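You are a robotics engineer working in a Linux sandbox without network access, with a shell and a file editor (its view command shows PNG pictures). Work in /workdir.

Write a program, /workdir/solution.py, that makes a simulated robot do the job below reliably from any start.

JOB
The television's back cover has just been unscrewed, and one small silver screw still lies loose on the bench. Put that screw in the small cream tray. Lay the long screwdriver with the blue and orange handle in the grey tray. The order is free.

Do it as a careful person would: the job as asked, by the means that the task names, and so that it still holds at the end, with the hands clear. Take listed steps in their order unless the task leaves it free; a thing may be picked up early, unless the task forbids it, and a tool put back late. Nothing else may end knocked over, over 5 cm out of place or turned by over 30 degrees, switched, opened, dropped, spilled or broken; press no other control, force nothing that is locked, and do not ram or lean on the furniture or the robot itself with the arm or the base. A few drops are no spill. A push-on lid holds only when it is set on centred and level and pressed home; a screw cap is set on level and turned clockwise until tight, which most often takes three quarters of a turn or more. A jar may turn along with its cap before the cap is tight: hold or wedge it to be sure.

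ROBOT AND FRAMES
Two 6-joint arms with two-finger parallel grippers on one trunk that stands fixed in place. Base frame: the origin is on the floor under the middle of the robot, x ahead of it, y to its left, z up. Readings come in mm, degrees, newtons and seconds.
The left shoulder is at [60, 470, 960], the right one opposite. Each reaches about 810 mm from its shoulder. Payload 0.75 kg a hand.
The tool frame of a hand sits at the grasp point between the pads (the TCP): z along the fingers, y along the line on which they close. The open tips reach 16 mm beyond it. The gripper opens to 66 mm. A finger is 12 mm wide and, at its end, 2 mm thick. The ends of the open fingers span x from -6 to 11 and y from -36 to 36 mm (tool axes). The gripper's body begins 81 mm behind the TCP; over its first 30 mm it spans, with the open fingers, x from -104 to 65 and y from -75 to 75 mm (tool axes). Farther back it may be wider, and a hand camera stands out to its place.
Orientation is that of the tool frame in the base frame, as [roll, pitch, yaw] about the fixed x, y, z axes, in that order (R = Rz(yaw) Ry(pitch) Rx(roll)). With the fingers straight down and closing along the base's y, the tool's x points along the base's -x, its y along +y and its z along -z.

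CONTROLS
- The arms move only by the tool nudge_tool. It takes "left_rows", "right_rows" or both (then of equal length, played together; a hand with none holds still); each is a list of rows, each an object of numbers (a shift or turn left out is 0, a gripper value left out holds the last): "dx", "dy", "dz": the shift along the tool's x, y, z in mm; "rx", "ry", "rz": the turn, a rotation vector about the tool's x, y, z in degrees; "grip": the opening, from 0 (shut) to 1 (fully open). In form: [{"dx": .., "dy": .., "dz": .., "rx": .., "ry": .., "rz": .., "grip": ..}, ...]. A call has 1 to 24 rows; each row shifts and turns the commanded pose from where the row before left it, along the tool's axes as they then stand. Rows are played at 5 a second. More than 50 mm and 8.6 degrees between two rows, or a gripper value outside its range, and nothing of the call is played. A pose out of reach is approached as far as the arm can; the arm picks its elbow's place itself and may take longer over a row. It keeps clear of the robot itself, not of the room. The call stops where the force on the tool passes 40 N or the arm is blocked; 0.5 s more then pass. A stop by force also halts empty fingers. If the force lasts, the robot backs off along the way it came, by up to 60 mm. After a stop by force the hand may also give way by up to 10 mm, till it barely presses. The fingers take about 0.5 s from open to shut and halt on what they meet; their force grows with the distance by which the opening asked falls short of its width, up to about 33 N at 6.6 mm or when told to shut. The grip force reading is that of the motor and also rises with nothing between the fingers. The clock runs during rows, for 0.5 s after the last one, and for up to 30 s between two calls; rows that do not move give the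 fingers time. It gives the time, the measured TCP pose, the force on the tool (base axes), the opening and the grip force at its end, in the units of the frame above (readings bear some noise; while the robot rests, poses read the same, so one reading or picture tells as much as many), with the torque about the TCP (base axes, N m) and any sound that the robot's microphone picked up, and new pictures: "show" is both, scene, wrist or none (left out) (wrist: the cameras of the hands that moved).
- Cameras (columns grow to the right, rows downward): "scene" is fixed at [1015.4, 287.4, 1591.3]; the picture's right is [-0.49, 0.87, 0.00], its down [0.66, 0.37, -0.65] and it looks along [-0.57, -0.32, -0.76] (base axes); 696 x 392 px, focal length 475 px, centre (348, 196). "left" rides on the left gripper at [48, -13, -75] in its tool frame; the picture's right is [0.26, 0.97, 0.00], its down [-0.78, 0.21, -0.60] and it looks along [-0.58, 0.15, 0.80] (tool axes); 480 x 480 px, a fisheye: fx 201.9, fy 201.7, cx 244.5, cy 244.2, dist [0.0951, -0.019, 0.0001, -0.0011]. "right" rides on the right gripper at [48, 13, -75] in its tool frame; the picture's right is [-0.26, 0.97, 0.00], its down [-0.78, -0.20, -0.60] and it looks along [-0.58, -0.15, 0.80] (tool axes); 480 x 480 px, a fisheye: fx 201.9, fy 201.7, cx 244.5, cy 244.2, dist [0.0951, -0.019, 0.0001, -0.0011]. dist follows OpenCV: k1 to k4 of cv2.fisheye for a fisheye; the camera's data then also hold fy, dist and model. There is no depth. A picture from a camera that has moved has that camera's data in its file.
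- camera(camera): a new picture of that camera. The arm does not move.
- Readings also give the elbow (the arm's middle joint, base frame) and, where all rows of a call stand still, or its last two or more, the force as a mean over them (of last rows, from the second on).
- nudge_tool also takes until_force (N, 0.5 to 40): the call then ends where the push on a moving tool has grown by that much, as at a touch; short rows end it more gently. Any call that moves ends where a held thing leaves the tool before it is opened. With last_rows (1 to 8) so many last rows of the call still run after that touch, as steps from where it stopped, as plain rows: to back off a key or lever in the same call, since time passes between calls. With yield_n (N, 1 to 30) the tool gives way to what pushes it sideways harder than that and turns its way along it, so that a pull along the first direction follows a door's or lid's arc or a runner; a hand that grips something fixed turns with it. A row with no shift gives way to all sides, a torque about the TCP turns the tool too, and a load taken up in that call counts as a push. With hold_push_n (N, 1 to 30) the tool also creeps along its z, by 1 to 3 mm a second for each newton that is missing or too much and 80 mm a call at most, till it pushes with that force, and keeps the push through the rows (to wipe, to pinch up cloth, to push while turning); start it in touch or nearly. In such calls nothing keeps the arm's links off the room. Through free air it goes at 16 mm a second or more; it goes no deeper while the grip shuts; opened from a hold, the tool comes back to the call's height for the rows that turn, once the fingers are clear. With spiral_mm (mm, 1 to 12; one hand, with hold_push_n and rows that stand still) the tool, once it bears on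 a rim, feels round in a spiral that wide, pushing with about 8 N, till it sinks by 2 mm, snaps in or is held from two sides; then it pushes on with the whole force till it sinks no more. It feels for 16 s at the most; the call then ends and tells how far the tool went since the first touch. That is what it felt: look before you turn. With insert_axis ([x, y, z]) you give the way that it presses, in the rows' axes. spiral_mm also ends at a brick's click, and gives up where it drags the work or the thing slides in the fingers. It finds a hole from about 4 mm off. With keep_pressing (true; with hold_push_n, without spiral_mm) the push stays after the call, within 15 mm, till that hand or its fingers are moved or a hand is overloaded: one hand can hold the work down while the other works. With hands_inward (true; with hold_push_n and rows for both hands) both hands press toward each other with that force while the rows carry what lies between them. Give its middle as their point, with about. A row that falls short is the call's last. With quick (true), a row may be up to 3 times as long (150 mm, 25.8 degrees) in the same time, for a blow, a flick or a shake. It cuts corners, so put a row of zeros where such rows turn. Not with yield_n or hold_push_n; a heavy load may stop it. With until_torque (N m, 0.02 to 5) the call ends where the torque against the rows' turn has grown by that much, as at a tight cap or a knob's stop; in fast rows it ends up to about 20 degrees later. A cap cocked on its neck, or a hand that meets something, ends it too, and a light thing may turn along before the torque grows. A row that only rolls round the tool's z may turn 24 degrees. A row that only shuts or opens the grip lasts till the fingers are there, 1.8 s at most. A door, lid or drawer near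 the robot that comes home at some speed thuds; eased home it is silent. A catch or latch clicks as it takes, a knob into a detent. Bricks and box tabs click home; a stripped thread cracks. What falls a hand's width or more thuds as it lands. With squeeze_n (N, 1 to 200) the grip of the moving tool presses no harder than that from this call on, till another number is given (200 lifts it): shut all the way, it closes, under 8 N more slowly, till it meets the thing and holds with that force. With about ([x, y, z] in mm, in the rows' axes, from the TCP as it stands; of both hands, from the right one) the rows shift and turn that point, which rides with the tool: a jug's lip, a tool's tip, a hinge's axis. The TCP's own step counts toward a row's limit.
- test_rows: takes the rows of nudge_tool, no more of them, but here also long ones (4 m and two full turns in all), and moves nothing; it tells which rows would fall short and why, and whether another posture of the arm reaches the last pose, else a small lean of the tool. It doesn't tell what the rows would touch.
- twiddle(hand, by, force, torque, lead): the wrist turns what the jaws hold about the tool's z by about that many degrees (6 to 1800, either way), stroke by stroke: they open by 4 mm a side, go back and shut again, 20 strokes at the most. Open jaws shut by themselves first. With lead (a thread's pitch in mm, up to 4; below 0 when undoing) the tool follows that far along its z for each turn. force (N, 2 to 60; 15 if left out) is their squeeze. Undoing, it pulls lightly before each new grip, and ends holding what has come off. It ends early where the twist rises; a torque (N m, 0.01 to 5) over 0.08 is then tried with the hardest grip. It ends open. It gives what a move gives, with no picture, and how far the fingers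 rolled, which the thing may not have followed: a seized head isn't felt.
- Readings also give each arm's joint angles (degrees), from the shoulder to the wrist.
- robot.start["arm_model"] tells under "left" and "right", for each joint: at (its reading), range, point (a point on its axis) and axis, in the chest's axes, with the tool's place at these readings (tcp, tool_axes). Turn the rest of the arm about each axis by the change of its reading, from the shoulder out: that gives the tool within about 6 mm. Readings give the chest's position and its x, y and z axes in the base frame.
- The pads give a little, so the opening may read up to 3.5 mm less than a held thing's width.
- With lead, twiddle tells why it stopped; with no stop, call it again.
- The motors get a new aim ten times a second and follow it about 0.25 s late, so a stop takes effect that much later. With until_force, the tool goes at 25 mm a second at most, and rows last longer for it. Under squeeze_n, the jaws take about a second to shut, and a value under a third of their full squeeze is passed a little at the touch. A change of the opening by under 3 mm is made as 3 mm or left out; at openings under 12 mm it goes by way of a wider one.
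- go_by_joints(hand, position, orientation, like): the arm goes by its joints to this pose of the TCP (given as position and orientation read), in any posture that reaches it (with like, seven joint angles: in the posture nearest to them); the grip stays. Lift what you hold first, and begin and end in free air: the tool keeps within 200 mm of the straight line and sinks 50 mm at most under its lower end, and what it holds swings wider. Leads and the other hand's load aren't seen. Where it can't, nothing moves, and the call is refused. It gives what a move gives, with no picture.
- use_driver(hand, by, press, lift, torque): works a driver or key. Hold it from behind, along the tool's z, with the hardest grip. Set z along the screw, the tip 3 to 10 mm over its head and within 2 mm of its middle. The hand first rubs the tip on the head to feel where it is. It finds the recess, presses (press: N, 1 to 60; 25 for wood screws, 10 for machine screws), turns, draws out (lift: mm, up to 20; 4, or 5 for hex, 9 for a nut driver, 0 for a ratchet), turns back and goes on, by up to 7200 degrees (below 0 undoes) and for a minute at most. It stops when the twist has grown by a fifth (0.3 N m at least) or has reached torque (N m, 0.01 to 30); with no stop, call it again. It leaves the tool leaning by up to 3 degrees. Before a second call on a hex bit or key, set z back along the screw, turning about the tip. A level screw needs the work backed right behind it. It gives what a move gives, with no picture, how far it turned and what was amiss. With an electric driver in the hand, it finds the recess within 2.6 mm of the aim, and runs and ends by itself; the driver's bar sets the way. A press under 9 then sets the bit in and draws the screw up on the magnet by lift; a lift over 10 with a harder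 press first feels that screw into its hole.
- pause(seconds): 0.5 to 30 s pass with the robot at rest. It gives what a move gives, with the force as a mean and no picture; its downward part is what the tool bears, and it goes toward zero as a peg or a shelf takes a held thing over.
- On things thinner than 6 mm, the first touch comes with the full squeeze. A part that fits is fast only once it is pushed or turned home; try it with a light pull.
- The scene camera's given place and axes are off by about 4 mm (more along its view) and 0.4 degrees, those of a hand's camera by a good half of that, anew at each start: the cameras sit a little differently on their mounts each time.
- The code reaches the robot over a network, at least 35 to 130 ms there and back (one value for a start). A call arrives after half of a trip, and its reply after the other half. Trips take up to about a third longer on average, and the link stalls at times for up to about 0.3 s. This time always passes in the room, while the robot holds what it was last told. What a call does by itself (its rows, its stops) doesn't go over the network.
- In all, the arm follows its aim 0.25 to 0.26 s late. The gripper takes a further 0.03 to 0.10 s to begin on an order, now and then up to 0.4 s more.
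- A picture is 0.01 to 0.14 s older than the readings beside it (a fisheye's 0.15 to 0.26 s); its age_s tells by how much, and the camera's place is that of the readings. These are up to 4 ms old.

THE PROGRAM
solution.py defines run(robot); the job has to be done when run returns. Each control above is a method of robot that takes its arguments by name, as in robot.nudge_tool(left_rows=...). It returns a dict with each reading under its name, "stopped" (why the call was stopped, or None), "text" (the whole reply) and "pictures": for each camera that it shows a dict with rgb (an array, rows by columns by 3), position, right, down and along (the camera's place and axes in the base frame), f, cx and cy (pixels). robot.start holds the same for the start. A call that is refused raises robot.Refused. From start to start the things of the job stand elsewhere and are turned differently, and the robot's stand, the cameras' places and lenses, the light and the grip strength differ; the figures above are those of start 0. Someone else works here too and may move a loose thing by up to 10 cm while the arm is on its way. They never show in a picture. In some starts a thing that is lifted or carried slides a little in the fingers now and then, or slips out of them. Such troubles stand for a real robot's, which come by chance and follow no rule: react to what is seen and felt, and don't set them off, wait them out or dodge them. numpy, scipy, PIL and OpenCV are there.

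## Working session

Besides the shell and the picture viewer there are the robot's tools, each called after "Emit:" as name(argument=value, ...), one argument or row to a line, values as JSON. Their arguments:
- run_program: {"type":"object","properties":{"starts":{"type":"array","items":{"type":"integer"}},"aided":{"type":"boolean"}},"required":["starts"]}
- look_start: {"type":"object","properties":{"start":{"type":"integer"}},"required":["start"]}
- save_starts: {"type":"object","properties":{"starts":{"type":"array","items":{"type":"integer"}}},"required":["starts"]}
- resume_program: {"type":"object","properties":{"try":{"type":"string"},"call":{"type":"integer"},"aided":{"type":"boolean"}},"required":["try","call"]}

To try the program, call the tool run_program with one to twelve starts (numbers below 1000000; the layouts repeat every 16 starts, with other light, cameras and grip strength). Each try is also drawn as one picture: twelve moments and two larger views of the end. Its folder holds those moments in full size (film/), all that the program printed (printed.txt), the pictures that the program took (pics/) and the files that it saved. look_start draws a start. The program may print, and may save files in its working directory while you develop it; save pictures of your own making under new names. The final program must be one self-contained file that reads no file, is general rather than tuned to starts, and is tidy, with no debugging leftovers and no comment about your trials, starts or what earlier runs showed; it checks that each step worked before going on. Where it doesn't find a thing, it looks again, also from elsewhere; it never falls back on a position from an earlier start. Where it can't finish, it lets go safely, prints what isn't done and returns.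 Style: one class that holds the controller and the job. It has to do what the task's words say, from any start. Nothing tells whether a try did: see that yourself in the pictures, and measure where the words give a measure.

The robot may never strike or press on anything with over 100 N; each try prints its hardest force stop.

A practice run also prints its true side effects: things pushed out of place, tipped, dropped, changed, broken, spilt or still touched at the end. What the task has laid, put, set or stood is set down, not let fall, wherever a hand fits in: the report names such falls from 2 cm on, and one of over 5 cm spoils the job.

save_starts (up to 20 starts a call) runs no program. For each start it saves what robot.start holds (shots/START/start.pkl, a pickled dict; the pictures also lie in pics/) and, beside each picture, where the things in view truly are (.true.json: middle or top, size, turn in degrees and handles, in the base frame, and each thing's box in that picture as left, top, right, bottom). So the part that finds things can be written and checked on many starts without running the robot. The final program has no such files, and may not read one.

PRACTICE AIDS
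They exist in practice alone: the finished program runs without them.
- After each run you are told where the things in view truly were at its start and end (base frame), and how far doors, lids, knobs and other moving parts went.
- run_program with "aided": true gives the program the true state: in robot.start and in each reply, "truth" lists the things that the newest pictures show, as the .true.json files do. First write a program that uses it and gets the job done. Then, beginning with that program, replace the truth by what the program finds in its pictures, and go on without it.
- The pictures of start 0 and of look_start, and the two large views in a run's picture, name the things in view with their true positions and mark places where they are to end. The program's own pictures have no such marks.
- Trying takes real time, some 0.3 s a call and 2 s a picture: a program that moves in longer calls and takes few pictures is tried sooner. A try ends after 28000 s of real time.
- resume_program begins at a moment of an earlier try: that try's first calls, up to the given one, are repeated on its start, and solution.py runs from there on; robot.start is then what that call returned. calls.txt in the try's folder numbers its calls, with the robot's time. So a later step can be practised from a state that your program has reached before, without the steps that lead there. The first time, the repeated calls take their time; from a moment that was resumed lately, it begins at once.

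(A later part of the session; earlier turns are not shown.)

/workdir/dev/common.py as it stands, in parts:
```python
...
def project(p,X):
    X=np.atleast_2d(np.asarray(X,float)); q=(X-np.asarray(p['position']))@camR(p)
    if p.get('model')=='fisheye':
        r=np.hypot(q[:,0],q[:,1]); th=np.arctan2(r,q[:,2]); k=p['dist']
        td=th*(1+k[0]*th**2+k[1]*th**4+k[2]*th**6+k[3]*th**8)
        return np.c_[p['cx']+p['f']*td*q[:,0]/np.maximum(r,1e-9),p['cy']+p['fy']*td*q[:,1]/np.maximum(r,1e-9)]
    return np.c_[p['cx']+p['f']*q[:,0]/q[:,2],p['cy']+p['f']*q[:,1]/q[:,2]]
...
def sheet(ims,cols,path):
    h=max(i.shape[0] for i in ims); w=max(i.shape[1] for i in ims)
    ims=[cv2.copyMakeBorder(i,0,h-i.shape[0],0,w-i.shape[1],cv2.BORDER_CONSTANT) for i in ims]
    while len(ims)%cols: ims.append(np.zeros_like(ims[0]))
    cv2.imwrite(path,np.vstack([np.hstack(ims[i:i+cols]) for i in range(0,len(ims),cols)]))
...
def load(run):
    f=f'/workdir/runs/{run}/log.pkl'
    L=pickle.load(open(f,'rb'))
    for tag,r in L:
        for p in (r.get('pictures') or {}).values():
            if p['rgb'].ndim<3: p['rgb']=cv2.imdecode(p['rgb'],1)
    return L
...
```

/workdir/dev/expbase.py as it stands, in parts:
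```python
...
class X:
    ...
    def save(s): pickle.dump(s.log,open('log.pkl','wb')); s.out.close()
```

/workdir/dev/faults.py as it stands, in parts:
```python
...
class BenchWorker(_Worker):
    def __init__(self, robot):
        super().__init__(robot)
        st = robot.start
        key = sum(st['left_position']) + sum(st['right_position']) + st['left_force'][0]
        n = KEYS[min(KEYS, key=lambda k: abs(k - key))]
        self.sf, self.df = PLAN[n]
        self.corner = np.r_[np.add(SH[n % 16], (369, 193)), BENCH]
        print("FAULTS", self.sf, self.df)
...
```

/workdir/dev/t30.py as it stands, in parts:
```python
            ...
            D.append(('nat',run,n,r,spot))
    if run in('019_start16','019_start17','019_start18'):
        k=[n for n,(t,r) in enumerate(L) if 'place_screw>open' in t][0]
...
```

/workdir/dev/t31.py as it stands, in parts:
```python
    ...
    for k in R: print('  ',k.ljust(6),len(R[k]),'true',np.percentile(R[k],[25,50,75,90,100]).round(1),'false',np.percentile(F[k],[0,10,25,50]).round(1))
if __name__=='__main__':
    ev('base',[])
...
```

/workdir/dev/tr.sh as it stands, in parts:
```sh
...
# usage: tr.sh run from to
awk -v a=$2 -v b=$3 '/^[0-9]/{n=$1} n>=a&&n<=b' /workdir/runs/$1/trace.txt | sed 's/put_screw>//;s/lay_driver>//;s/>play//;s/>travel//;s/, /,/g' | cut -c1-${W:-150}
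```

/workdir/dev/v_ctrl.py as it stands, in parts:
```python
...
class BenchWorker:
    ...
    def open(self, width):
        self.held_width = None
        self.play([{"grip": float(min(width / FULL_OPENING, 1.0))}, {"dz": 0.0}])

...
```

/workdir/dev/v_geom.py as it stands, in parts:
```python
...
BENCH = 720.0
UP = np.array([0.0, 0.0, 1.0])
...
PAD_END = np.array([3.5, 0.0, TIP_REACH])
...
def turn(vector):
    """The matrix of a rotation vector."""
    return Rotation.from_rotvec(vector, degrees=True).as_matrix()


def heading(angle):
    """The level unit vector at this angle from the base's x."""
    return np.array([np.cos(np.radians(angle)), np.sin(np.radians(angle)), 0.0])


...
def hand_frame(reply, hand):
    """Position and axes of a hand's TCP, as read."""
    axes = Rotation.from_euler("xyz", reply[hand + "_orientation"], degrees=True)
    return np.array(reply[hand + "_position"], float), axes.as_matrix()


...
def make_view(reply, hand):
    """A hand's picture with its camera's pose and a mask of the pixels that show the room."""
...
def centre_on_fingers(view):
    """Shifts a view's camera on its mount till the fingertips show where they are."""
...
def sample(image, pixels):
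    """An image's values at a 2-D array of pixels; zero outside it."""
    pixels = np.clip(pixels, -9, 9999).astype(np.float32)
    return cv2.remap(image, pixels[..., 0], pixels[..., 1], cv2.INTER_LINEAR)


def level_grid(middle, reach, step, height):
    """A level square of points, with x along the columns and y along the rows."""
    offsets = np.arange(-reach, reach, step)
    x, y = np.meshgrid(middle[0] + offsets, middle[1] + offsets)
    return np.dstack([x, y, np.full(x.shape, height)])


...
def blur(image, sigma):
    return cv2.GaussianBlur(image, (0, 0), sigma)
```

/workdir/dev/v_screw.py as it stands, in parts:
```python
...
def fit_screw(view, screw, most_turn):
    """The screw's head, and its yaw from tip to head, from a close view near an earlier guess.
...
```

Emit:
run_program(
  starts=[17,18,23,28],
  aided=true,
)

```text
start 17: the program ran to its end; ended at 1496 s after 1345 calls; force stops 4, the hardest at 50 N; side effects: none; picture: runs/020_start17/film.png
truly, at the start (base frame, mm): cover screw middle [407.0, 413.0, 723.0], turned -129.0 degrees; screw tray top [230.0, 354.0, 722.0], turned 55.0 degrees; cross-head screwdriver middle [362.0, -39.0, 733.0], turned 114.0 degrees; scrap tray top [420.0, -380.0, 722.0], turned -90.0 degrees; screw tray middle [230.0, 354.0, 729.0], turned 55.0 degrees; television back cover middle [641.0, 103.0, 933.0], turned -59.0 degrees; blue mains tester middle [465.0, 524.0, 727.0], turned -87.0 degrees; tube television middle [641.0, 103.0, 878.0], turned -59.0 degrees; yellow notebook cover middle [589.0, 568.0, 728.0], turned to -0.0 degrees (shut 0.0, open 180.0); yellow notebook middle [589.0, 567.0, 725.0], turned -80.0 degrees
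truly, at the end (base frame, mm): screw tray top [230.0, 354.0, 722.0], turned 55.0 degrees; cross-head screwdriver middle [405.0, -380.0, 736.0], turned 118.0 degrees; scrap tray top [420.0, -380.0, 722.0], turned -90.0 degrees; scrap tray middle [420.0, -380.0, 745.0], turned -90.0 degrees; screw tray middle [230.0, 354.0, 729.0], turned 55.0 degrees; blue mains tester middle [465.0, 524.0, 727.0], turned -87.0 degrees; power supply board middle [592.0, -470.0, 727.0], turned -169.0 degrees; red battery middle [635.0, -281.0, 725.0], turned 73.0 degrees; dark green circuit board middle [572.0, -521.0, 722.0], turned 147.0 degrees; multimeter dial middle [481.0, -613.0, 753.0], turned to 0.0 degrees (shut 0.0, open 340.0); yellow notebook cover middle [589.0, 568.0, 728.0], turned to -0.0 degrees (shut 0.0, open 180.0); yellow notebook middle [589.0, 567.0, 725.0], turned -80.0 degrees; black multimeter middle [485.0, -608.0, 735.0], turned -142.0 degrees; paper tape roll middle [674.0, -337.0, 726.0], turned -70.0 degrees; black test lead middle [439.0, -619.0, 727.0]; red test lead middle [412.0, -653.0, 722.0]
truly, parts that move: yellow notebook cover turns from 0 (shut) to 180 (open) degrees: -0 at the start, -0 to -0 on the way, -0 at the end; blue notebook cover turns from 0 (shut) to 180 (open) degrees: -0 at the start, -0 to -0 on the way, -0 at the end; timer start key slides from 0 (shut) to 2 (open) mm: -0 at the start, -0 to -0 on the way, -0 at the end; timer second key slides from 0 (shut) to 2 (open) mm: -0 at the start, -0 to -0 on the way, -0 at the end; timer minute key slides from 0 (shut) to 2 (open) mm: -0 at the start, -0 to -0 on the way, -0 at the end; power strip switch turns from 0 (shut) to 24 (open) degrees: -0 at the start, -0 to -0 on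 the way, -0 at the end; multimeter dial turns from 0 (shut) to 340 (open) degrees: 0 at the start, 0 to 0 on the way, 0 at the end
FAULTS (60, -20) 75
Setback: laid by the TV
Setback: the fingers shut to 0.0 mm
Setback: the fingers shut to 0.0 mm
Setback: the fingers shut to 0.0 mm
Setback: the fingers shut to 0.0 mm
Setback: the fingers shut to 0.0 mm
Setback: the fingers shut to 0.0 mm
Setback: the fingers shut to 0.0 mm
Setback: stopped in row 9 (left hand): the force on the tool passed its limit at 50 N (the readings are from after the stop); the commanded pose is now the measured one
Setback: stopped in row 1 (left hand): the force on the tool passed its limit at 44 N (the readings are from after the stop); the commanded pose is now the measured one
Setback: the hand met something on its way down
Setback: stopped in row 20 (left hand): the force on the tool passed its limit at 40 N (the readings are from after the stop); the commanded pose is now the measured one
Setback: the fingers shut to 0.0 mm
Not done: the screw is not seen in the cream tray.
Setback: stopped in row 17 (right hand): the force on the tool passed its limit at 40 N (the readings are from after the stop); the commanded pose is now the measured one
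Setback: pushed to the TV
Setback: the held thing slipped out
Done: the screwdriver is in the grey tray.

start 18: the program ran to its end; ended at 1186 s after 1100 calls; force stops 2, the hardest at 40 N; side effects: none; picture: runs/020_start18/film.png
truly, at the start (base frame, mm): cover screw middle [457.0, 463.0, 723.0], turned -129.0 degrees; screw tray top [281.0, 382.0, 722.0], turned 30.0 degrees; cross-head screwdriver middle [412.0, 11.0, 733.0], turned 114.0 degrees; screw tray middle [281.0, 382.0, 729.0], turned 30.0 degrees; television back cover middle [691.0, 153.0, 933.0], turned -59.0 degrees; tube television middle [691.0, 153.0, 878.0], turned -59.0 degrees; blue mains tester middle [515.0, 574.0, 727.0], turned -87.0 degrees
truly, at the end (base frame, mm): screw tray top [281.0, 382.0, 722.0], turned 30.0 degrees; cross-head screwdriver middle [456.0, -330.0, 736.0], turned 120.0 degrees; scrap tray top [470.0, -330.0, 722.0], turned -90.0 degrees; screw tray middle [281.0, 382.0, 729.0], turned 30.0 degrees; scrap tray middle [470.0, -330.0, 745.0], turned -90.0 degrees; blue mains tester middle [515.0, 574.0, 727.0], turned -87.0 degrees; multimeter dial middle [531.0, -563.0, 753.0], turned to 0.0 degrees (shut 0.0, open 340.0); black test lead middle [489.0, -569.0, 727.0]; black multimeter middle [535.0, -558.0, 735.0], turned -142.0 degrees; power supply board middle [642.0, -420.0, 727.0], turned -169.0 degrees; dark green circuit board middle [623.0, -471.0, 722.0], turned 147.0 degrees; red test lead middle [462.0, -603.0, 722.0]; red battery middle [685.0, -231.0, 725.0], turned 73.0 degrees; red test probe middle [687.0, -520.0, 735.0], turned -8.0 degrees; radio circuit board middle [659.0, -534.0, 728.0], turned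 -115.0 degrees; paper tape roll middle [724.0, -287.0, 726.0], turned -70.0 degrees
truly, parts that move: yellow notebook cover turns from 0 (shut) to 180 (open) degrees: -0 at the start, -0 to -0 on the way, -0 at the end; blue notebook cover turns from 0 (shut) to 180 (open) degrees: -0 at the start, -0 to -0 on the way, -0 at the end; timer start key slides from 0 (shut) to 2 (open) mm: -0 at the start, -0 to -0 on the way, -0 at the end; timer second key slides from 0 (shut) to 2 (open) mm: -0 at the start, -0 to -0 on the way, -0 at the end; timer minute key slides from 0 (shut) to 2 (open) mm: -0 at the start, -0 to -0 on the way, -0 at the end; multimeter dial turns from 0 (shut) to 340 (open) degrees: 0 at the start, 0 to 0 on the way, 0 at the end
FAULTS (45, 31) 45
Setback: laid by the TV
Setback: the hand met something on its way down
Setback: the hand met something on its way down
Setback: stopped in row 3 (left hand): the force on the tool passed its limit at 40 N (the readings are from after the stop); the commanded pose is now the measured one
Setback: a pose is out of reach
Setback: stopped in row 1 (left hand): the arm was blocked (arm near the robot's body); the commanded pose is now the measured one
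Setback: the hand met something on its way down
Setback: the fingers shut to 0.0 mm
Setback: stopped in row 3 (left hand): the force on the tool passed its limit at 40 N (the readings are from after the stop); the commanded pose is now the measured one
Setback: the fingers shut to 0.0 mm
Setback: the fingers shut to 0.0 mm
Setback: there is no room for the hand at the screw
Not done: the screw is not seen in the cream tray.
Setback: pushed to the TV
Done: the screwdriver is in the grey tray.

start 23: the program ran to its end; ended at 217 s after 172 calls; force stops 1, the hardest at 43 N; side effects: none; picture: runs/020_start23/film.png
truly, at the start (base frame, mm): cover screw middle [357.0, 363.0, 723.0], turned -129.0 degrees; screw tray top [245.0, 444.0, 722.0], turned 171.0 degrees; cross-head screwdriver middle [312.0, -89.0, 733.0], turned 114.0 degrees; scrap tray top [370.0, -430.0, 722.0], turned -90.0 degrees; television back cover middle [591.0, 53.0, 933.0], turned -59.0 degrees; tube television middle [591.0, 53.0, 878.0], turned -59.0 degrees; screw tray middle [245.0, 444.0, 729.0], turned 171.0 degrees; blue mains tester middle [415.0, 474.0, 727.0], turned -87.0 degrees
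truly, at the end (base frame, mm): cover screw middle [229.0, 434.0, 726.0], turned 46.0 degrees; screw tray top [245.0, 442.0, 722.0], turned 171.0 degrees; cross-head screwdriver middle [355.0, -427.0, 736.0], turned 118.0 degrees; scrap tray top [370.0, -430.0, 722.0], turned -90.0 degrees; screw tray middle [245.0, 442.0, 729.0], turned 171.0 degrees; blue mains tester middle [415.0, 474.0, 727.0], turned -87.0 degrees; scrap tray middle [370.0, -430.0, 745.0], turned -90.0 degrees; yellow notebook cover middle [539.0, 518.0, 728.0], turned to -0.0 degrees (shut 0.0, open 180.0); yellow notebook middle [539.0, 517.0, 725.0], turned -80.0 degrees; red battery middle [585.0, -331.0, 725.0], turned 73.0 degrees; paper tape roll middle [624.0, -387.0, 726.0], turned -70.0 degrees; power supply board middle [542.0, -520.0, 727.0], turned -169.0 degrees; blue notebook cover middle [506.0, 636.0, 725.0], turned to -0.0 degrees (shut 0.0, open 180.0); insulating tape roll middle [663.0, -334.0, 729.0], turned -90.0 degrees; dark green circuit board middle [522.0, -571.0, 722.0], turned 147.0 degrees; multimeter dial middle [431.0, -663.0, 753.0], turned to 0.0 degrees (shut 0.0, open 340.0)
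truly, parts that move: yellow notebook cover turns from 0 (shut) to 180 (open) degrees: -0 at the start, -0 to -0 on the way, -0 at the end; blue notebook cover turns from 0 (shut) to 180 (open) degrees: -0 at the start, -0 to -0 on the way, -0 at the end; timer start key slides from 0 (shut) to 2 (open) mm: -0 at the start, -0 to -0 on the way, -0 at the end; timer second key slides from 0 (shut) to 2 (open) mm: -0 at the start, -0 to -0 on the way, -0 at the end; timer minute key slides from 0 (shut) to 2 (open) mm: -0 at the start, -0 to -0 on the way, -0 at the end; multimeter dial turns from 0 (shut) to 340 (open) degrees: 0 at the start, 0 to 0 on the way, 0 at the end
FAULTS wall 70
Setback: stopped in row 2 (left hand): the force on the tool passed its limit at 43 N (the readings are from after the stop); the commanded pose is now the measured one
Done: the screw is in the cream tray.
Setback: pushed to the TV
Done: the screwdriver is in the grey tray.

start 28: the program ran to its end; ended at 1347 s after 1281 calls; force stops 2, the hardest at 73 N; side effects: tv cover was pushed out of place; picture: runs/020_start28/film.png
truly, at the start (base frame, mm): cover screw middle [457.0, 463.0, 723.0], turned -129.0 degrees; screw tray top [271.0, 388.0, 722.0], turned 133.0 degrees; cross-head screwdriver middle [412.0, 11.0, 733.0], turned 114.0 degrees; scrap tray top [470.0, -330.0, 722.0], turned -90.0 degrees; screw tray middle [271.0, 388.0, 729.0], turned 133.0 degrees; television back cover middle [691.0, 153.0, 933.0], turned -59.0 degrees; scrap tray middle [470.0, -330.0, 745.0], turned -90.0 degrees; tube television middle [691.0, 153.0, 878.0], turned -59.0 degrees
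truly, at the end (base frame, mm): screw tray top [271.0, 388.0, 722.0], turned 133.0 degrees; cross-head screwdriver middle [456.0, -331.0, 736.0], turned 119.0 degrees; scrap tray top [470.0, -330.0, 722.0], turned -90.0 degrees; screw tray middle [271.0, 388.0, 729.0], turned 133.0 degrees; scrap tray middle [470.0, -330.0, 745.0], turned -90.0 degrees; multimeter dial middle [531.0, -563.0, 753.0], turned to 0.0 degrees (shut 0.0, open 340.0); black lead plug middle [493.0, -593.0, 751.0], turned -142.0 degrees; black test lead middle [489.0, -569.0, 727.0]; black multimeter middle [535.0, -558.0, 735.0], turned -142.0 degrees; power supply board middle [642.0, -420.0, 727.0], turned -169.0 degrees; dark green circuit board middle [622.0, -471.0, 722.0], turned 147.0 degrees; red test lead middle [462.0, -603.0, 722.0]; red battery middle [685.0, -231.0, 725.0], turned 73.0 degrees; red test probe middle [687.0, -520.0, 735.0], turned -8.0 degrees; radio circuit board middle [659.0, -534.0, 728.0], turned -115.0 degrees; paper tape roll middle [724.0, -287.0, 726.0], turned -70.0 degrees
truly, parts that move: yellow notebook cover turns from 0 (shut) to 180 (open) degrees: -0 at the start, -0 to -0 on the way, -0 at the end; blue notebook cover turns from 0 (shut) to 180 (open) degrees: -0 at the start, -0 to -0 on the way, -0 at the end; timer start key slides from 0 (shut) to 2 (open) mm: -0 at the start, -0 to -0 on the way, -0 at the end; timer second key slides from 0 (shut) to 2 (open) mm: -0 at the start, -0 to -0 on the way, -0 at the end; timer minute key slides from 0 (shut) to 2 (open) mm: -0 at the start, -0 to -0 on the way, -0 at the end; power strip switch turns from 0 (shut) to 24 (open) degrees: -0 at the start, -0 to -0 on the way, -0 at the end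; multimeter dial turns from 0 (shut) to 340 (open) degrees: 0 at the start, 0 to 0 on the way, 0 at the end
FAULTS (30, -59) 55
Setback: laid by the TV
Setback: the fingers shut to 0.0 mm
Setback: the fingers shut to 0.0 mm
Setback: there is no room for the hand at the screw
Setback: the fingers shut to 0.0 mm
Setback: there is no room for the hand at the screw
Setback: the fingers shut to 0.0 mm
Setback: stopped in row 16 (left hand): the force on the tool passed its limit at 40 N (the readings are from after the stop); the commanded pose is now the measured one
Setback: stopped in row 2 (left hand): the force on the tool passed its limit at 73 N (the readings are from after the stop); the commanded pose is now the measured one
Setback: the fingers shut to 0.0 mm
Setback: there is no room for the hand at the screw
Setback: the hand met something on its way down
Setback: a pose is out of reach
Setback: a pose is out of reach
Setback: a pose is out of reach
Not done: the screw is not seen in the cream tray.
Setback: a pose is out of reach
Done: the screwdriver is in the grey tray.
```

```bash
cd /workdir/dev && for r in 17 18 28; do echo == $r; awk '/^[0-9]/{n=$1; p=$4} /see_screws|fit_screw/{print n,p,$0} /grasp|stopped/{print}' ../runs/020_start$r/trace.txt | sed 's/put_screw>//;s/>play//;s/, /,/g;s/  */ /g' | cut -c1-150 | sed -n 5,42p; done
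```

```text
== 17
30 36.6 pick_screw>pick_screw>grasp [412.6,405.2,736.1,-55.4,0.1,0.6] F [0.5,-1.4,0.3] w 7.0 21.4 
48 [275.8, see_screws [([444.6,322.5],[176.8,2.9],False),([199.8,224.0],[88.3,4.3],False)]
50 [444.2, see_screws [([423.8,248.8],[-150.1,4.6],False),([448.3,340.8],[49.8,5.3],False)]
52 [415.5, see_screws [([437.5,336.4],[173.8,3.0],False),([303.8,283.0],[154.2,5.3],False)]
54 [413.4, see_screws [([433.7,345.5],[173.1,2.9],False),([532.9,370.4],[55.5,7.7],False)]
58 [340.5, see_screws [([238.6,239.3],[62.5,4.4],False),([247.1,274.9],[87.4,5.7],False)]
61 [471.9, see_screws [([434.7,343.1],[98.9,3.2],False),([676.4,637.1],[75.4,5.4],False)]
65 [429.5, see_screws [([441.0,337.0],[-143.2,3.8],False),([534.5,365.0],[60.6,8.8],False)]
69 [336.6, see_screws [([323.4,756.4],[140.1,3.6],False),([499.1,628.0],[93.5,7.0],False)]
72 [328.2, see_screws [([307.9,755.5],[139.3,3.9],False),([444.1,726.0],[72.9,12.9],False)]
77 [570.7, see_screws [([616.1,815.9],[85.4,2.0],False),([757.2,644.1],[-172.8,4.9],False)]
80 [581.7, see_screws [([603.1,804.9],[85.7,2.1],False),([696.3,821.7],[69.1,3.0],False)]
84 [601.4, fit_screw ([601.9,806.9],85.7,0.47999998927116394)
99 [602.5, fit_screw ([601.9,805.3],91.7,0.3400000035762787)
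100 133.2 pick_screw>pick_screw>grasp [602.9,801.9,742.0,85.7,30.0,-2.4] F [25.9,11.3,-1.5] w 0.0 16.9 
101 134.4 pick_screw>pick_screw>grasp>open [599.5,803.0,742.1,85.5,29.7,-1.7] F [15.2,5.1,2.2] w 29.6 0.1 
109 [272.3, see_screws [([445.0,321.4],[177.8,3.2],False),([196.4,227.8],[83.7,4.3],False)]
111 [413.3, see_screws [([437.5,336.6],[169.9,3.3],False),([272.4,284.7],[-147.8,7.4],False)]
115 [344.2, see_screws [([240.9,239.2],[67.8,4.2],False),([249.3,274.0],[73.8,5.7],False)]
118 [472.0, see_screws [([528.8,375.9],[57.5,6.8],False),([433.8,341.8],[79.4,7.6],False)]
120 [330.4, see_screws [([323.8,754.9],[129.0,3.6],False),([156.1,637.7],[128.0,5.8],False)]
122 [567.5, see_screws [([616.1,815.9],[83.6,2.0],False),([750.8,684.9],[-156.8,5.7],False)]
125 [556.8, see_screws [([591.6,811.8],[83.9,2.0],False),([680.2,828.5],[66.5,3.5],False)]
129 [591.3, fit_screw ([595.2,801.8],-90.1,0.41999998688697815)
143 [592.9, fit_screw ([595.2,799.0],-102.1,0.27000001072883606)
144 192.0 pick_screw>pick_screw>grasp [592.5,801.1,738.7,-0.2,-0.2,-19.9] F [-14.2,-9.5,2.7] w 0.0 16.2 
145 193.2 pick_screw>pick_screw>grasp>open [594.2,795.5,739.2,-0.2,-0.9,-19.6] F [-8.9,-7.5,6.9] w 28.5 0.0 
153 [275.9, see_screws [([445.1,321.5],[-178.7,3.8],False),([445.1,321.5],[-178.7,4.1],False)]
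156 [413.5, see_screws [([437.6,336.3],[160.9,2.9],False),([511.1,621.5],[93.3,6.9],False)]
160 [342.5, see_screws [([240.0,238.2],[61.3,4.3],False),([247.9,273.6],[81.3,5.9],False)]
163 [472.9, see_screws [([434.0,349.8],[176.9,2.5],False),([473.5,470.1],[89.5,5.2],False)]
166 [473.0, see_screws [([484.7,423.2],[56.7,8.2],False),([469.7,470.9],[99.5,8.3],False)]
170 [333.6, see_screws [([323.3,756.7],[128.0,3.8],False),([499.4,626.4],[97.9,7.1],False)]
172 [567.4, see_screws [([616.3,815.9],[86.5,1.7],False),([751.7,685.5],[-157.2,5.6],False)]
175 [582.8, see_screws [([603.6,805.2],[86.2,2.2],False),([697.0,821.6],[62.2,2.8],False)]
179 [262.5, see_screws [([185.5,179.8],[101.6,3.7],False),([498.1,457.5],[91.5,4.4],False)]
182 [278.6, see_screws [([443.9,321.6],[177.7,2.8],False),([495.1,457.7],[96.4,4.1],False)]
184 [444.9, see_screws [([424.7,249.8],[-150.7,3.9],False),([455.6,265.0],[-153.2,4.1],False)]
== 18
30 36.0 pick_screw>pick_screw>grasp [463.9,455.7,736.8,-47.9,-0.2,0.2] F [7.6,-1.2,-0.2] w 6.5 33.0 
50 [317.3, see_screws [([487.8,351.5],[70.5,1.8],False),([487.8,351.5],[71.0,1.8],False)]
52 [478.4, see_screws [([489.1,355.1],[72.0,3.3],False),([499.8,231.8],[101.6,4.9],False)]
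54 [478.4, see_screws [([488.4,355.7],[69.5,3.8],False),([497.9,387.4],[71.8,10.4],False)]
57 [461.3, see_screws [([490.8,350.1],[143.4,3.6],False),([529.2,662.8],[103.1,6.2],False)]
60 [343.5, see_screws [([248.5,199.1],[113.1,3.8],False),([281.4,259.6],[111.2,5.2],False)]
63 [472.0, see_screws [([710.2,504.2],[59.6,4.0],False),([495.5,347.4],[155.2,4.4],False)]
65 [329.6, see_screws [([354.2,783.1],[132.0,4.0],False),([551.7,675.1],[102.2,4.5],False)]
67 [568.8, see_screws [([495.9,345.5],[112.3,3.7],False),([544.7,619.9],[102.3,8.1],False)]
69 [262.0, see_screws [([480.1,347.1],[67.2,1.8],False),([191.3,151.0],[103.0,3.9],False)]
72 [478.1, see_screws [([488.8,355.6],[68.5,1.7],False),([500.5,230.0],[99.6,5.1],False)]
76 [489.9, fit_screw ([485.6,361.6],68.5,0.3700000047683716)
79 [488.4, fit_screw ([486.4,360.4],68.5,0.47999998927116394)
93 [319.3, see_screws [([487.5,351.1],[69.4,1.6],False),([266.4,261.4],[52.4,4.3],False)]
95 [425.0, see_screws [([470.2,342.7],[60.8,2.2],False),([516.4,454.3],[60.1,6.6],False)]
99 [466.2, fit_screw ([481.0,359.5],-119.2,0.23000000417232513)
104 [478.5, fit_screw ([483.8,361.5],-137.2,0.4000000059604645)
108 [480.7, fit_screw ([484.2,359.1],-287.2,0.4399999976158142)
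114 [480.0, fit_screw ([481.8,363.1],-131.2,0.38999998569488525)
132 [316.4, see_screws [([487.9,351.3],[64.1,1.9],False),([238.9,212.2],[82.3,4.4],False)]
134 [483.7, see_screws [([590.3,317.7],[-147.9,5.6],False),([502.8,303.5],[-138.8,5.7],False)]
137 [465.5, see_screws [([490.3,350.7],[148.0,3.9],False),([359.4,302.4],[142.8,6.1],False)]
140 [342.7, see_screws [([248.4,199.3],[84.3,3.4],False),([283.6,262.9],[56.2,3.7],False)]
143 [253.5, see_screws [([173.1,168.5],[61.6,2.3],False),([321.9,205.4],[78.8,4.1],False)]
147 [470.5, see_screws [([495.5,348.3],[172.1,4.6],False),([706.1,445.1],[57.6,6.3],False)]
149 [331.5, see_screws [([354.4,782.7],[148.2,3.7],False),([371.7,300.5],[52.8,5.7],False)]
151 [566.8, see_screws [([496.0,346.9],[93.8,3.5],False),([528.6,503.9],[92.3,5.8],False)]
153 [265.2, see_screws [([480.0,346.4],[62.8,2.0],False),([194.0,151.3],[102.3,3.7],False)]
156 [322.8, see_screws [([487.2,350.8],[67.5,2.5],False),([269.3,256.5],[45.2,3.6],False)]
158 [475.9, see_screws [([489.0,356.2],[75.3,3.6],False),([562.6,290.1],[-144.5,8.9],False)]
162 [465.6, see_screws [([325.8,301.3],[-178.6,6.2],False),([540.8,467.4],[59.4,8.0],False)]
165 [342.9, see_screws [([283.8,266.7],[73.0,3.8],False),([248.1,198.3],[74.7,3.8],False)]
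168 [271.4, see_screws [([338.7,282.1],[62.0,3.4],False),([277.6,260.9],[80.9,3.4],False)]
172 [341.4, fit_screw ([352.7,287.7],224.0,0.36000001430511475)
176 [350.7, fit_screw ([337.9,287.3],290.0,0.2800000011920929)
181 [340.6, fit_screw ([350.3,294.5],236.0,0.33000001311302185)
185 307.4 pick_screw>pick_screw>move [361.9,297.0,786.1,54.4,-9.5,3.4] F [-6.5,4.7,3.4] w 30.4 0.1 stopped in row 3 (left hand): the force on the tool
192 [316.8, see_screws [([487.8,352.3],[69.8,2.5],False),([266.4,266.3],[80.2,3.4],False)]
== 28
44 [464.6, fit_screw ([460.4,457.1],-52.0,0.30000001192092896)
45 52.5 pick_screw>pick_screw>grasp [464.3,453.3,737.2,-52.1,0.0,0.1] F [-0.7,-0.2,-0.3] w 6.8 32.4 
70 [314.2, see_screws [([529.5,351.2],[118.0,3.6],False),([230.6,254.8],[111.0,4.3],False)]
72 [497.5, see_screws [([497.0,366.9],[105.8,4.9],False),([578.1,422.2],[57.3,7.4],False)]
76 [465.8, see_screws [([509.5,359.6],[148.8,4.4],False),([328.7,335.1],[172.1,5.1],False)]
79 [344.2, see_screws [([244.8,240.9],[88.9,4.0],False),([523.4,362.0],[125.4,4.3],False)]
82 [471.5, see_screws [([508.1,368.6],[140.8,4.2],False),([488.4,384.4],[72.6,8.7],False)]
84 [330.9, see_screws [([376.4,815.0],[126.4,3.6],False),([339.9,333.7],[60.8,5.2],False)]
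87 [379.9, see_screws [([356.1,803.1],[144.4,3.8],False),([493.9,781.2],[57.8,10.1],False)]
92 [571.5, see_screws [([545.4,645.0],[98.0,4.5],False),([507.3,376.9],[146.4,4.6],False)]
94 [259.1, see_screws [([198.9,286.8],[56.3,3.0],False),([191.1,181.4],[92.8,3.9],False)]
97 [320.7, see_screws [([235.0,252.9],[122.6,4.2],False),([527.9,353.3],[-135.7,4.2],False)]
99 [461.0, see_screws [([506.5,360.8],[124.0,4.7],False),([352.0,332.6],[156.1,6.9],False)]
103 [343.5, see_screws [([244.4,242.2],[70.2,3.9],False),([522.8,361.9],[125.7,4.4],False)]
106 [472.4, see_screws [([709.2,507.5],[59.2,4.4],False),([505.6,370.1],[143.5,4.8],False)]
109 [677.1, see_screws [([684.1,445.0],[60.2,5.0],False),([701.2,469.4],[55.7,5.5],False)]
113 [334.8, see_screws [([375.3,815.9],[132.5,3.7],False),([339.7,333.2],[45.5,5.3],False)]
116 [378.3, see_screws [([355.6,803.2],[136.2,3.9],False),([495.3,782.0],[52.2,10.7],False)]
120 [569.9, see_screws [([504.2,379.2],[-148.3,5.7],False),([545.5,646.6],[100.3,6.4],False)]
122 [264.7, see_screws [([202.6,284.5],[61.9,2.9],False),([194.1,179.3],[101.5,3.8],False)]
125 [260.1, see_screws [([236.0,159.0],[110.9,3.9],False),([183.0,157.7],[126.4,4.9],False)]
127 [325.7, see_screws [([246.4,280.1],[-136.8,2.3],False),([317.4,234.1],[107.5,2.8],False)]
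130 [317.3, see_screws [([232.6,252.9],[76.9,4.3],False),([350.3,304.0],[50.5,4.7],False)]
132 [352.3, see_screws [([293.7,249.5],[157.9,2.2],False),([235.1,250.7],[49.8,4.4],False)]
134 [260.5, see_screws [([165.8,291.9],[-143.8,3.6],False),([262.4,288.4],[-135.3,4.3],False)]
138 [466.4, see_screws [([354.6,333.1],[153.8,2.8],False),([508.7,360.2],[157.1,6.2],False)]
140 [358.4, see_screws [([347.3,313.5],[167.5,6.2],False),([299.5,271.9],[80.7,7.8],False)]
143 [340.7, see_screws [([278.7,294.1],[134.4,3.8],False),([243.1,242.5],[99.5,4.0],False)]
146 [485.0, see_screws [([498.3,366.2],[120.5,4.8],False),([537.4,477.2],[53.6,9.6],False)]
151 [470.0, see_screws [([355.4,337.9],[142.8,7.0],False),([718.4,515.8],[45.2,7.1],False)]
153 [332.2, see_screws [([376.2,815.1],[130.1,3.5],False),([526.7,513.6],[84.9,3.9],False)]
156 [529.8, see_screws [([520.5,525.1],[93.5,8.3],False),([553.6,586.9],[96.1,9.2],False)]
158 [377.9, see_screws [([356.1,802.6],[145.0,3.8],False),([494.6,780.1],[58.8,10.9],False)]
162 [358.4, fit_screw ([358.1,795.8],-29.0,0.28999999165534973)
173 [359.8, fit_screw ([359.7,792.2],-41.0,0.23999999463558197)
188 [362.5, fit_screw ([352.1,783.4],-59.0,0.23999999463558197)
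204 [354.0, fit_screw ([343.3,775.8],-65.0,0.27000001072883606)
205 287.8 pick_screw>pick_screw>grasp [354.0,780.5,737.7,-28.9,-0.4,0.5] F [3.7,4.8,-4.1] w 0.0 25.0 
```

```bash
cd /workdir/dev && cat > t33.py <<'EOF'
import sys,glob,re,pickle; sys.path.insert(0,'/workdir/dev')
from common import load, sheet
from v_screw import *
TV={'020_start17':(437,337),'020_start18':(486,358),'020_start28':(503,365),'019_start17':(438,334),'019_start18':(499,347),'019_start16':(557,304)}
D=[]
for f in sorted(glob.glob('/workdir/runs/0[12]*/trace.txt')):
    run=f.split('/')[-2]
    if run<'018': continue
    L=load(run); n=0; real=None
    for line in open(f):
        if line[0].isdigit(): n=int(line.split()[0])
        m=re.match(r'\s+fit_screw \(\[(.*), (.*)\], (.*), (.*)\)',line)
        if m and L[n][1]['left_position'][2]>755:
            p=np.array([float(m[1]),float(m[2]),BENCH+3])
            if real is None: real=p
            true=np.linalg.norm(p-real)<12 or (run in TV and np.linalg.norm(p[:2]-TV[run])<15) or run not in TV
            D.append((run,n,L[n][1],p,float(m[3]),float(m[4]),true))
pickle.dump(D,open('hover.pkl','wb'))
ims=[]
for run,n,r,p,yaw,sc,true in sorted(D,key=lambda d:-d[6]):
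    v=make_view(r,'left'); centre_on_fingers(v)
    g=level_grid([0,0],18,0.3,0.0)@turn(UP*yaw).T+p-5*heading(yaw)
    im=sample(v.rgb,project(v,g))[:,:,::-1].copy()
    cv2.putText(im,'%s %d'%(run[1:3]+'_'+run[9:],n),(2,12),0,0.4,(0,160,0) if true else (0,0,255),1); cv2.putText(im,'%.2f'%sc,(2,116),0,0.4,(255,0,0),1)
    ims.append(im)
print(len(ims)); sheet(ims,12,'o.png')
EOF
python t33.py
```

```text
Traceback (most recent call last):
  File "/workdir/dev/t33.py", line 20, in <module>
    for run,n,r,p,yaw,sc,true in sorted(D,key=lambda d:-d[6]):
                                 ~~~~~~^^^^^^^^^^^^^^^^^^^^^^
  File "/workdir/dev/t33.py", line 20, in <lambda>
    for run,n,r,p,yaw,sc,true in sorted(D,key=lambda d:-d[6]):
                                                       ^^^^^
TypeError: The numpy boolean negative, the `-` operator, is not supported, use the `~` operator or the logical_not function instead.
```

View /workdir/dev/o.png

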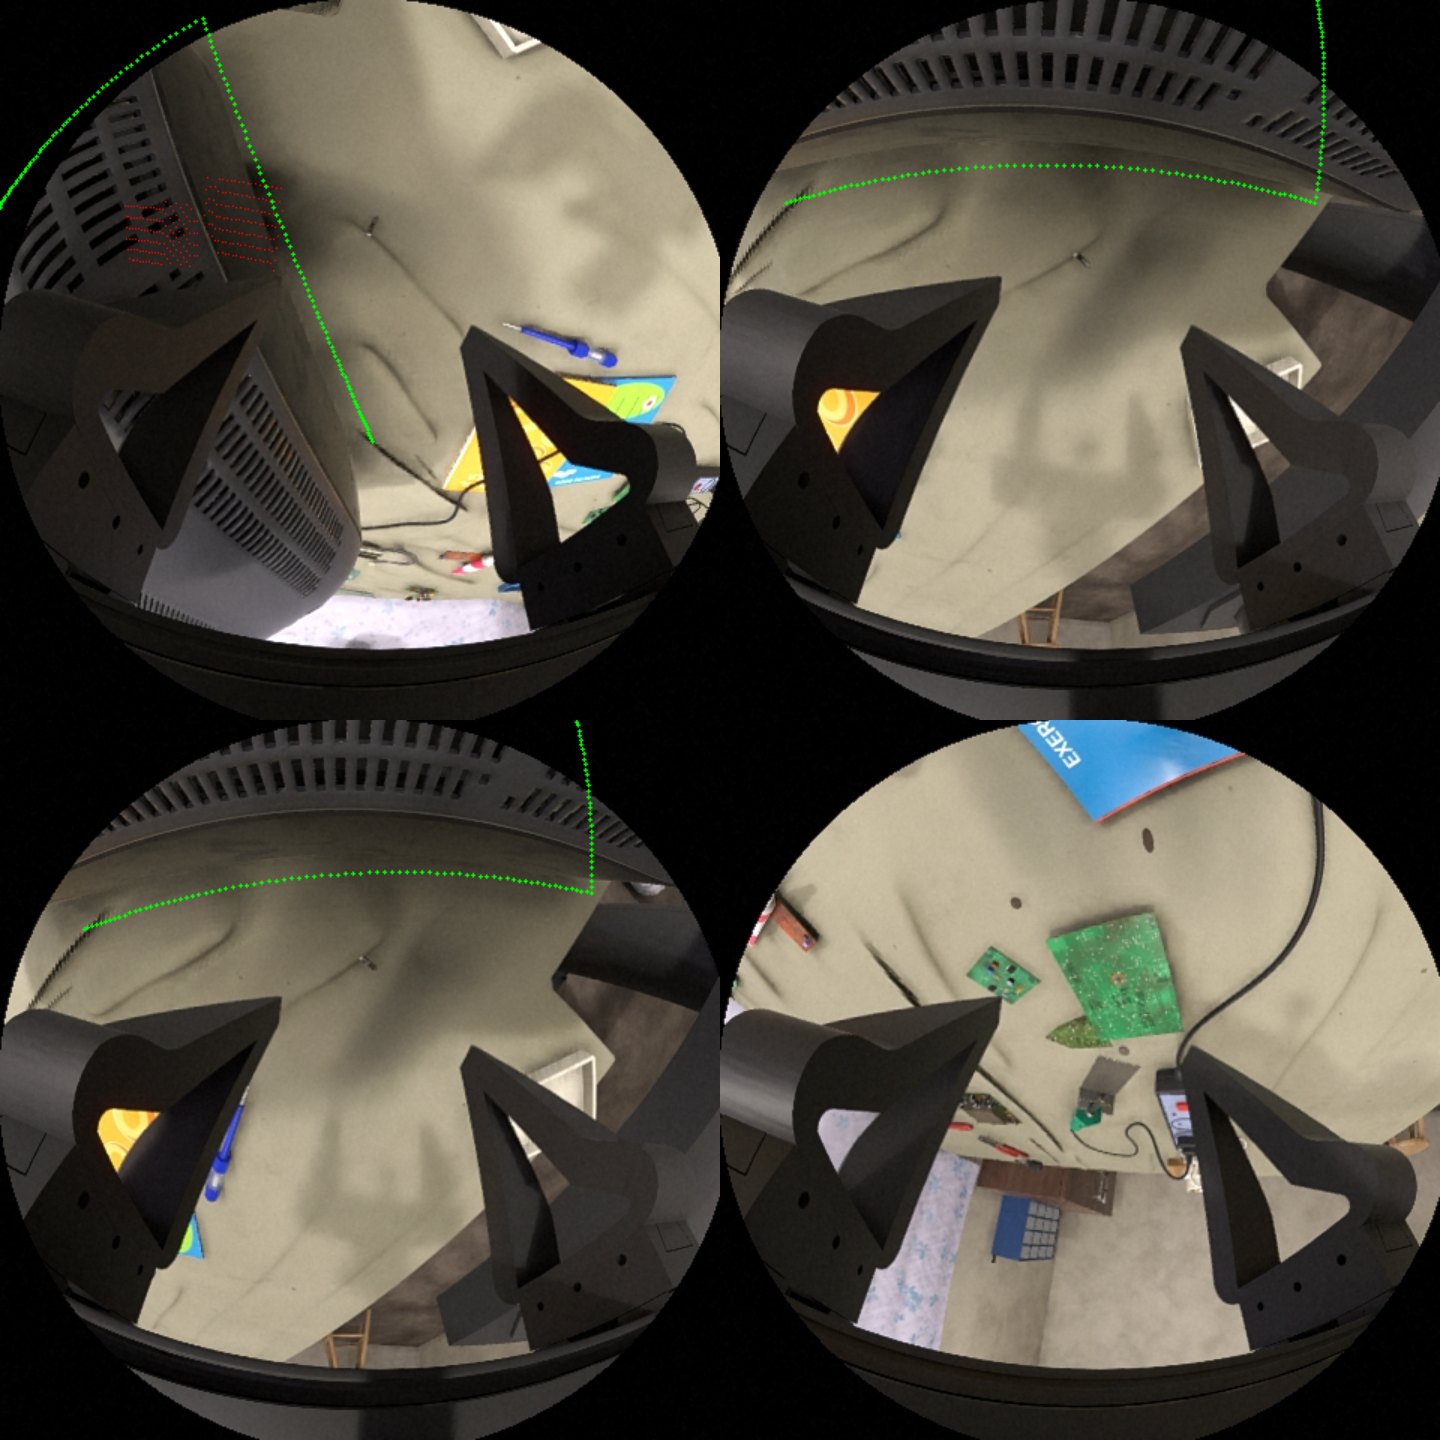

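```bash
cd /workdir/dev && sed -i 's/key=lambda d:-d\[6\]/key=lambda d:not d[6]/' t33.py && python t33.py
```

```text
76
```

View /workdir/dev/o.png

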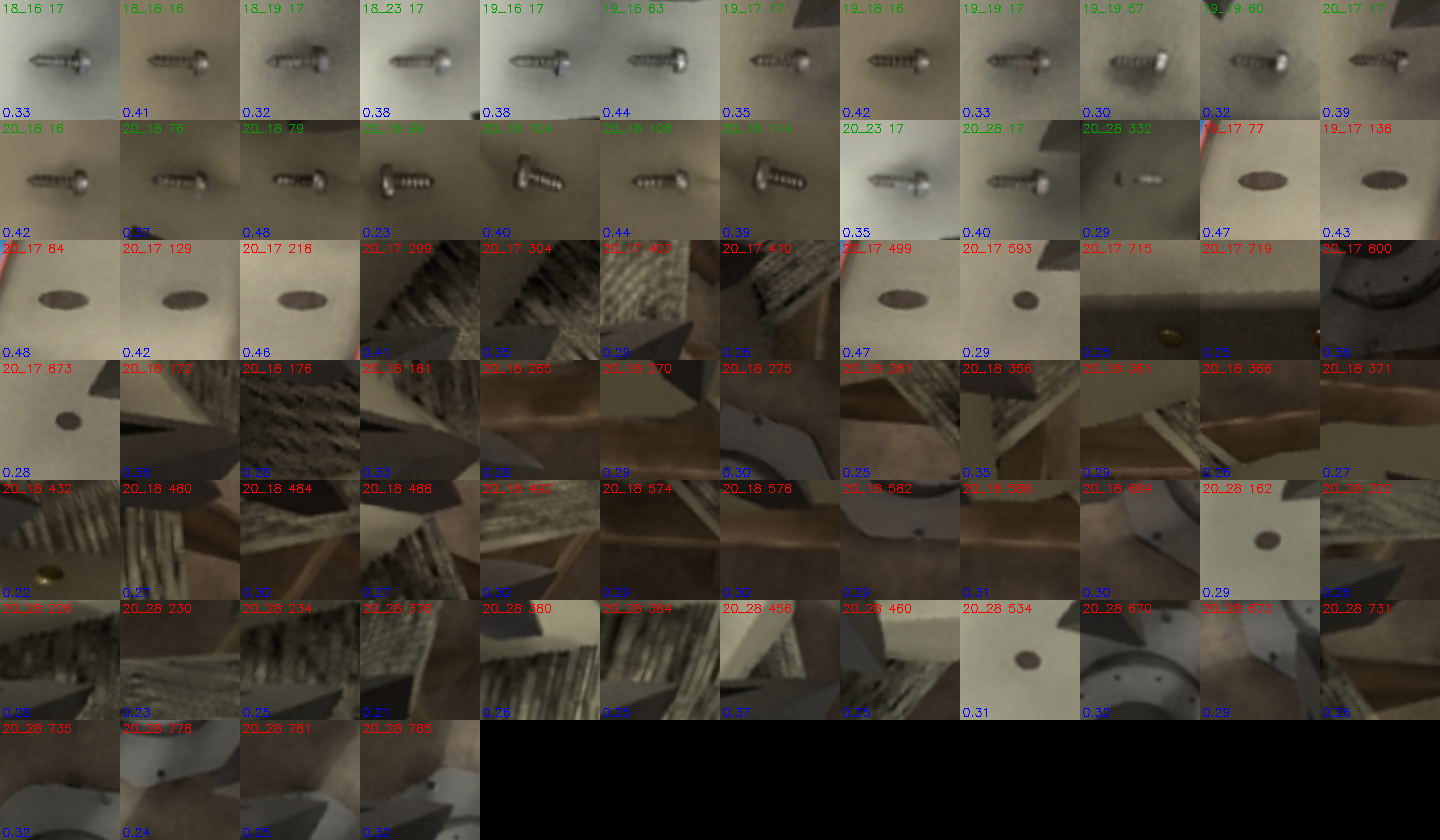

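```bash
cd /workdir/dev && cat > t34.py <<'EOF'
# dataset of close looks (115 mm) with the far mark that led to them
import sys,glob,re,pickle,ast; sys.path.insert(0,'/workdir/dev')
from common import load, sheet
from v_screw import *
TV={'020_start17':(437,337),'020_start18':(488,355),'020_start28':(500,364),'019_start17':(438,334),'019_start18':(496,348),'019_start16':(557,304)}
D=[]
for f in sorted(glob.glob('/workdir/runs/0[012]*/trace.txt')):
    run=f.split('/')[-2]
    if run<'007': continue
    L=load(run)
    g=[n for n,(t,r) in enumerate(L) if 'pick_screw' in t and 'grasp' in t and r['left_gripper_width']>1]
    if not g: continue
    p,ax=hand_frame(L[g[0]][1],'left'); spot=p+ax@PAD_END
    k=0
    for n,(tag,r) in enumerate(L):
        if 'left' not in (r.get('pictures') or {}) or 'find_screw' not in tag: continue
        tcp,ax=hand_frame(r,'left')
        if tcp[2]>875: continue
        aim=tcp+ax[:,2]*(tcp[2]-BENCH)/-ax[2,2] if run>='020' else tcp.copy()
        aim[2]=BENCH+3
        if n<g[0]: true=np.linalg.norm(spot[:2]-aim[:2])<30; ref=spot
        elif run in TV: true=np.linalg.norm(aim[:2]-TV[run])<25; ref=np.array(TV[run])
        else: continue
        if not true and np.linalg.norm(aim[:2]-ref[:2])<60: continue
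        if not true:
            k+=1
            if k>60: continue
        D.append((run,n,r,aim,bool(true),n<g[0]))
pickle.dump(D,open('close.pkl','wb')); print(len(D),sum(d[4] for d in D),sum(d[5] for d in D))
EOF
python t34.py
cat > t35.py <<'EOF'
import sys,pickle; sys.path.insert(0,'/workdir/dev')
from common import sheet
from v_screw import *
def feats(v,fit):
    step=0.4
    loc=level_grid([0,0],26,step,0.0)-[5,0,0]
    px=project(v,loc@turn(UP*fit.yaw).T+fit.position)
    im=sample(v.tones,px)[...,0]; clear=sample(v.clear,px)>0
    along,across=loc[...,0],loc[...,1]
    gap=np.minimum(np.hypot(along,across)-4.0,np.hypot(along-along.clip(-12.5,-6),across)-2.2)
    s=blur(im,1.0)
    top=s-ndimage.grey_opening(s,11)
    slope=np.hypot(*np.gradient(blur(im,2.0),step))
    ring=(gap>3)&(gap<10)&clear
    if ring.sum()<50: return 0,9,im
    return top[gap<-0.5].max(), np.percentile(slope[ring],75), im
if __name__=='__main__':
    rows=[]
    for run,n,r,p,yaw,sc,true in pickle.load(open('hover.pkl','rb')):
        v=make_view(r,'left'); centre_on_fingers(v)
        g,b,_=feats(v,SimpleNamespace(position=p,yaw=yaw)); rows.append((true,sc,g,b))
    R=np.array(rows,float)
    import matplotlib; matplotlib.use('Agg'); import matplotlib.pyplot as plt
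    fig,ax=plt.subplots(1,2,figsize=(11,4.5))
    ax[0].scatter(R[:,3],R[:,2],c=np.where(R[:,0]>0,'g','r'),s=12); ax[0].set_title('hover: glint vs ground slope'); ax[0].set_xscale('log'); ax[0].set_yscale('log'); ax[0].grid(True,'both')
    rows=[]
    for run,n,r,aim,true,nat in pickle.load(open('close.pkl','rb')):
        v=make_view(r,'left')
        f=fit_screw(v,SimpleNamespace(position=aim,yaw=0.0,in_tray=False),180)
        g,b,_=feats(v,f); rows.append((true,f.score,g,b,nat))
    R=np.array(rows,float); np.save('closeR.npy',R)
    ax[1].scatter(R[:,3],R[:,2]+1e-3,c=np.where(R[:,0]>0,np.where(R[:,4]>0,'g','b'),'r'),s=12); ax[1].set_title('close'); ax[1].set_xscale('log'); ax[1].set_yscale('log'); ax[1].grid(True,'both')
    plt.tight_layout(); plt.savefig('o.png',dpi=100)
EOF
time python t35.py
```

```text
295 71 34Traceback (most recent call last):
  File "/workdir/dev/t35.py", line 23, in <module>
    import matplotlib; matplotlib.use('Agg'); import matplotlib.pyplot as plt
    ^^^^^^^^^^^^^^^^^
ModuleNotFoundError: No module named 'matplotlib'

real	0m4.596s
user	0m4.158s
sys	0m0.636s
```

```bash
cd /workdir/dev && python - <<'EOF'
s=open('t35.py').read()
a=s.index("    import matplotlib"); b=s.index("    rows=[]\n    for run,n,r,aim")
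s=s[:a]+"    rep('hover true',R[R[:,0]>0]); rep('hover false',R[R[:,0]==0]); H=R\n"+s[b:]
a=s.index("    ax[1].scatter")
s=s[:a]+"""    rep('close nat',R[R[:,4]*R[:,0]>0]); rep('close tv',R[(1-R[:,4])*R[:,0]>0]); rep('close false',R[R[:,0]==0])
    for name,X in (('hover',H),('close',R)):
        for g in (0.08,0.12,0.2):
            print(name,g,[(b,int(((X[:,0]>0)&(X[:,2]>g)&(X[:,3]<b)&(X[:,1]>.14)).sum()),int(((X[:,0]==0)&(X[:,2]>g)&(X[:,3]<b)&(X[:,1]>.14)).sum())) for b in (0.015,0.02,0.025,0.03,0.04)],'of',int(X[:,0].sum()),int((X[:,0]==0).sum()))
"""
s=s.replace("if __name__","def rep(n,X): print(n.ljust(12),len(X),*[k+str(np.percentile(X[:,i],[0,10,50,90,100]).round(3)) for i,k in ((1,'score'),(2,'glint'),(3,'slope'))])\nif __name__")
open('t35.py','w').write(s)
EOF
time python t35.py
```

```text
hover true   22 score[0.23  0.302 0.38  0.438 0.48 ] glint[0.302 0.325 0.511 0.691 0.916] slope[0.018 0.018 0.025 0.028 0.036]
hover false  54 score[0.21  0.25  0.29  0.417 0.48 ] glint[0.039 0.073 0.309 0.548 0.721] slope[0.008 0.012 0.053 0.127 0.169]
close nat    34 score[0.301 0.355 0.397 0.452 0.482] glint[0.11  0.24  0.352 0.518 0.586] slope[0.012 0.014 0.017 0.019 0.022]
close tv     37 score[0.165 0.278 0.362 0.416 0.46 ] glint[0.052 0.318 0.482 0.596 0.792] slope[0.016 0.018 0.022 0.029 0.035]
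close false  224 score[0.023 0.035 0.238 0.347 0.494] glint[0.003 0.01  0.058 0.445 0.811] slope[0.004 0.007 0.027 0.079 0.197]
hover 0.08 [(0.015, 0, 3), (0.02, 7, 3), (0.025, 11, 3), (0.03, 20, 4), (0.04, 22, 11)] of 22 54
hover 0.12 [(0.015, 0, 0), (0.02, 7, 0), (0.025, 11, 0), (0.03, 20, 0), (0.04, 22, 6)] of 22 54
hover 0.2 [(0.015, 0, 0), (0.02, 7, 0), (0.025, 11, 0), (0.03, 20, 0), (0.04, 22, 4)] of 22 54
close 0.08 [(0.015, 6, 0), (0.02, 39, 0), (0.025, 60, 2), (0.03, 67, 7), (0.04, 70, 26)] of 71 224
close 0.12 [(0.015, 5, 0), (0.02, 37, 0), (0.025, 58, 2), (0.03, 65, 5), (0.04, 68, 24)] of 71 224
close 0.2 [(0.015, 5, 0), (0.02, 36, 0), (0.025, 57, 1), (0.03, 64, 3), (0.04, 66, 22)] of 71 224
real	1m34.611s
user	1m32.479s
sys	0m2.177s
```

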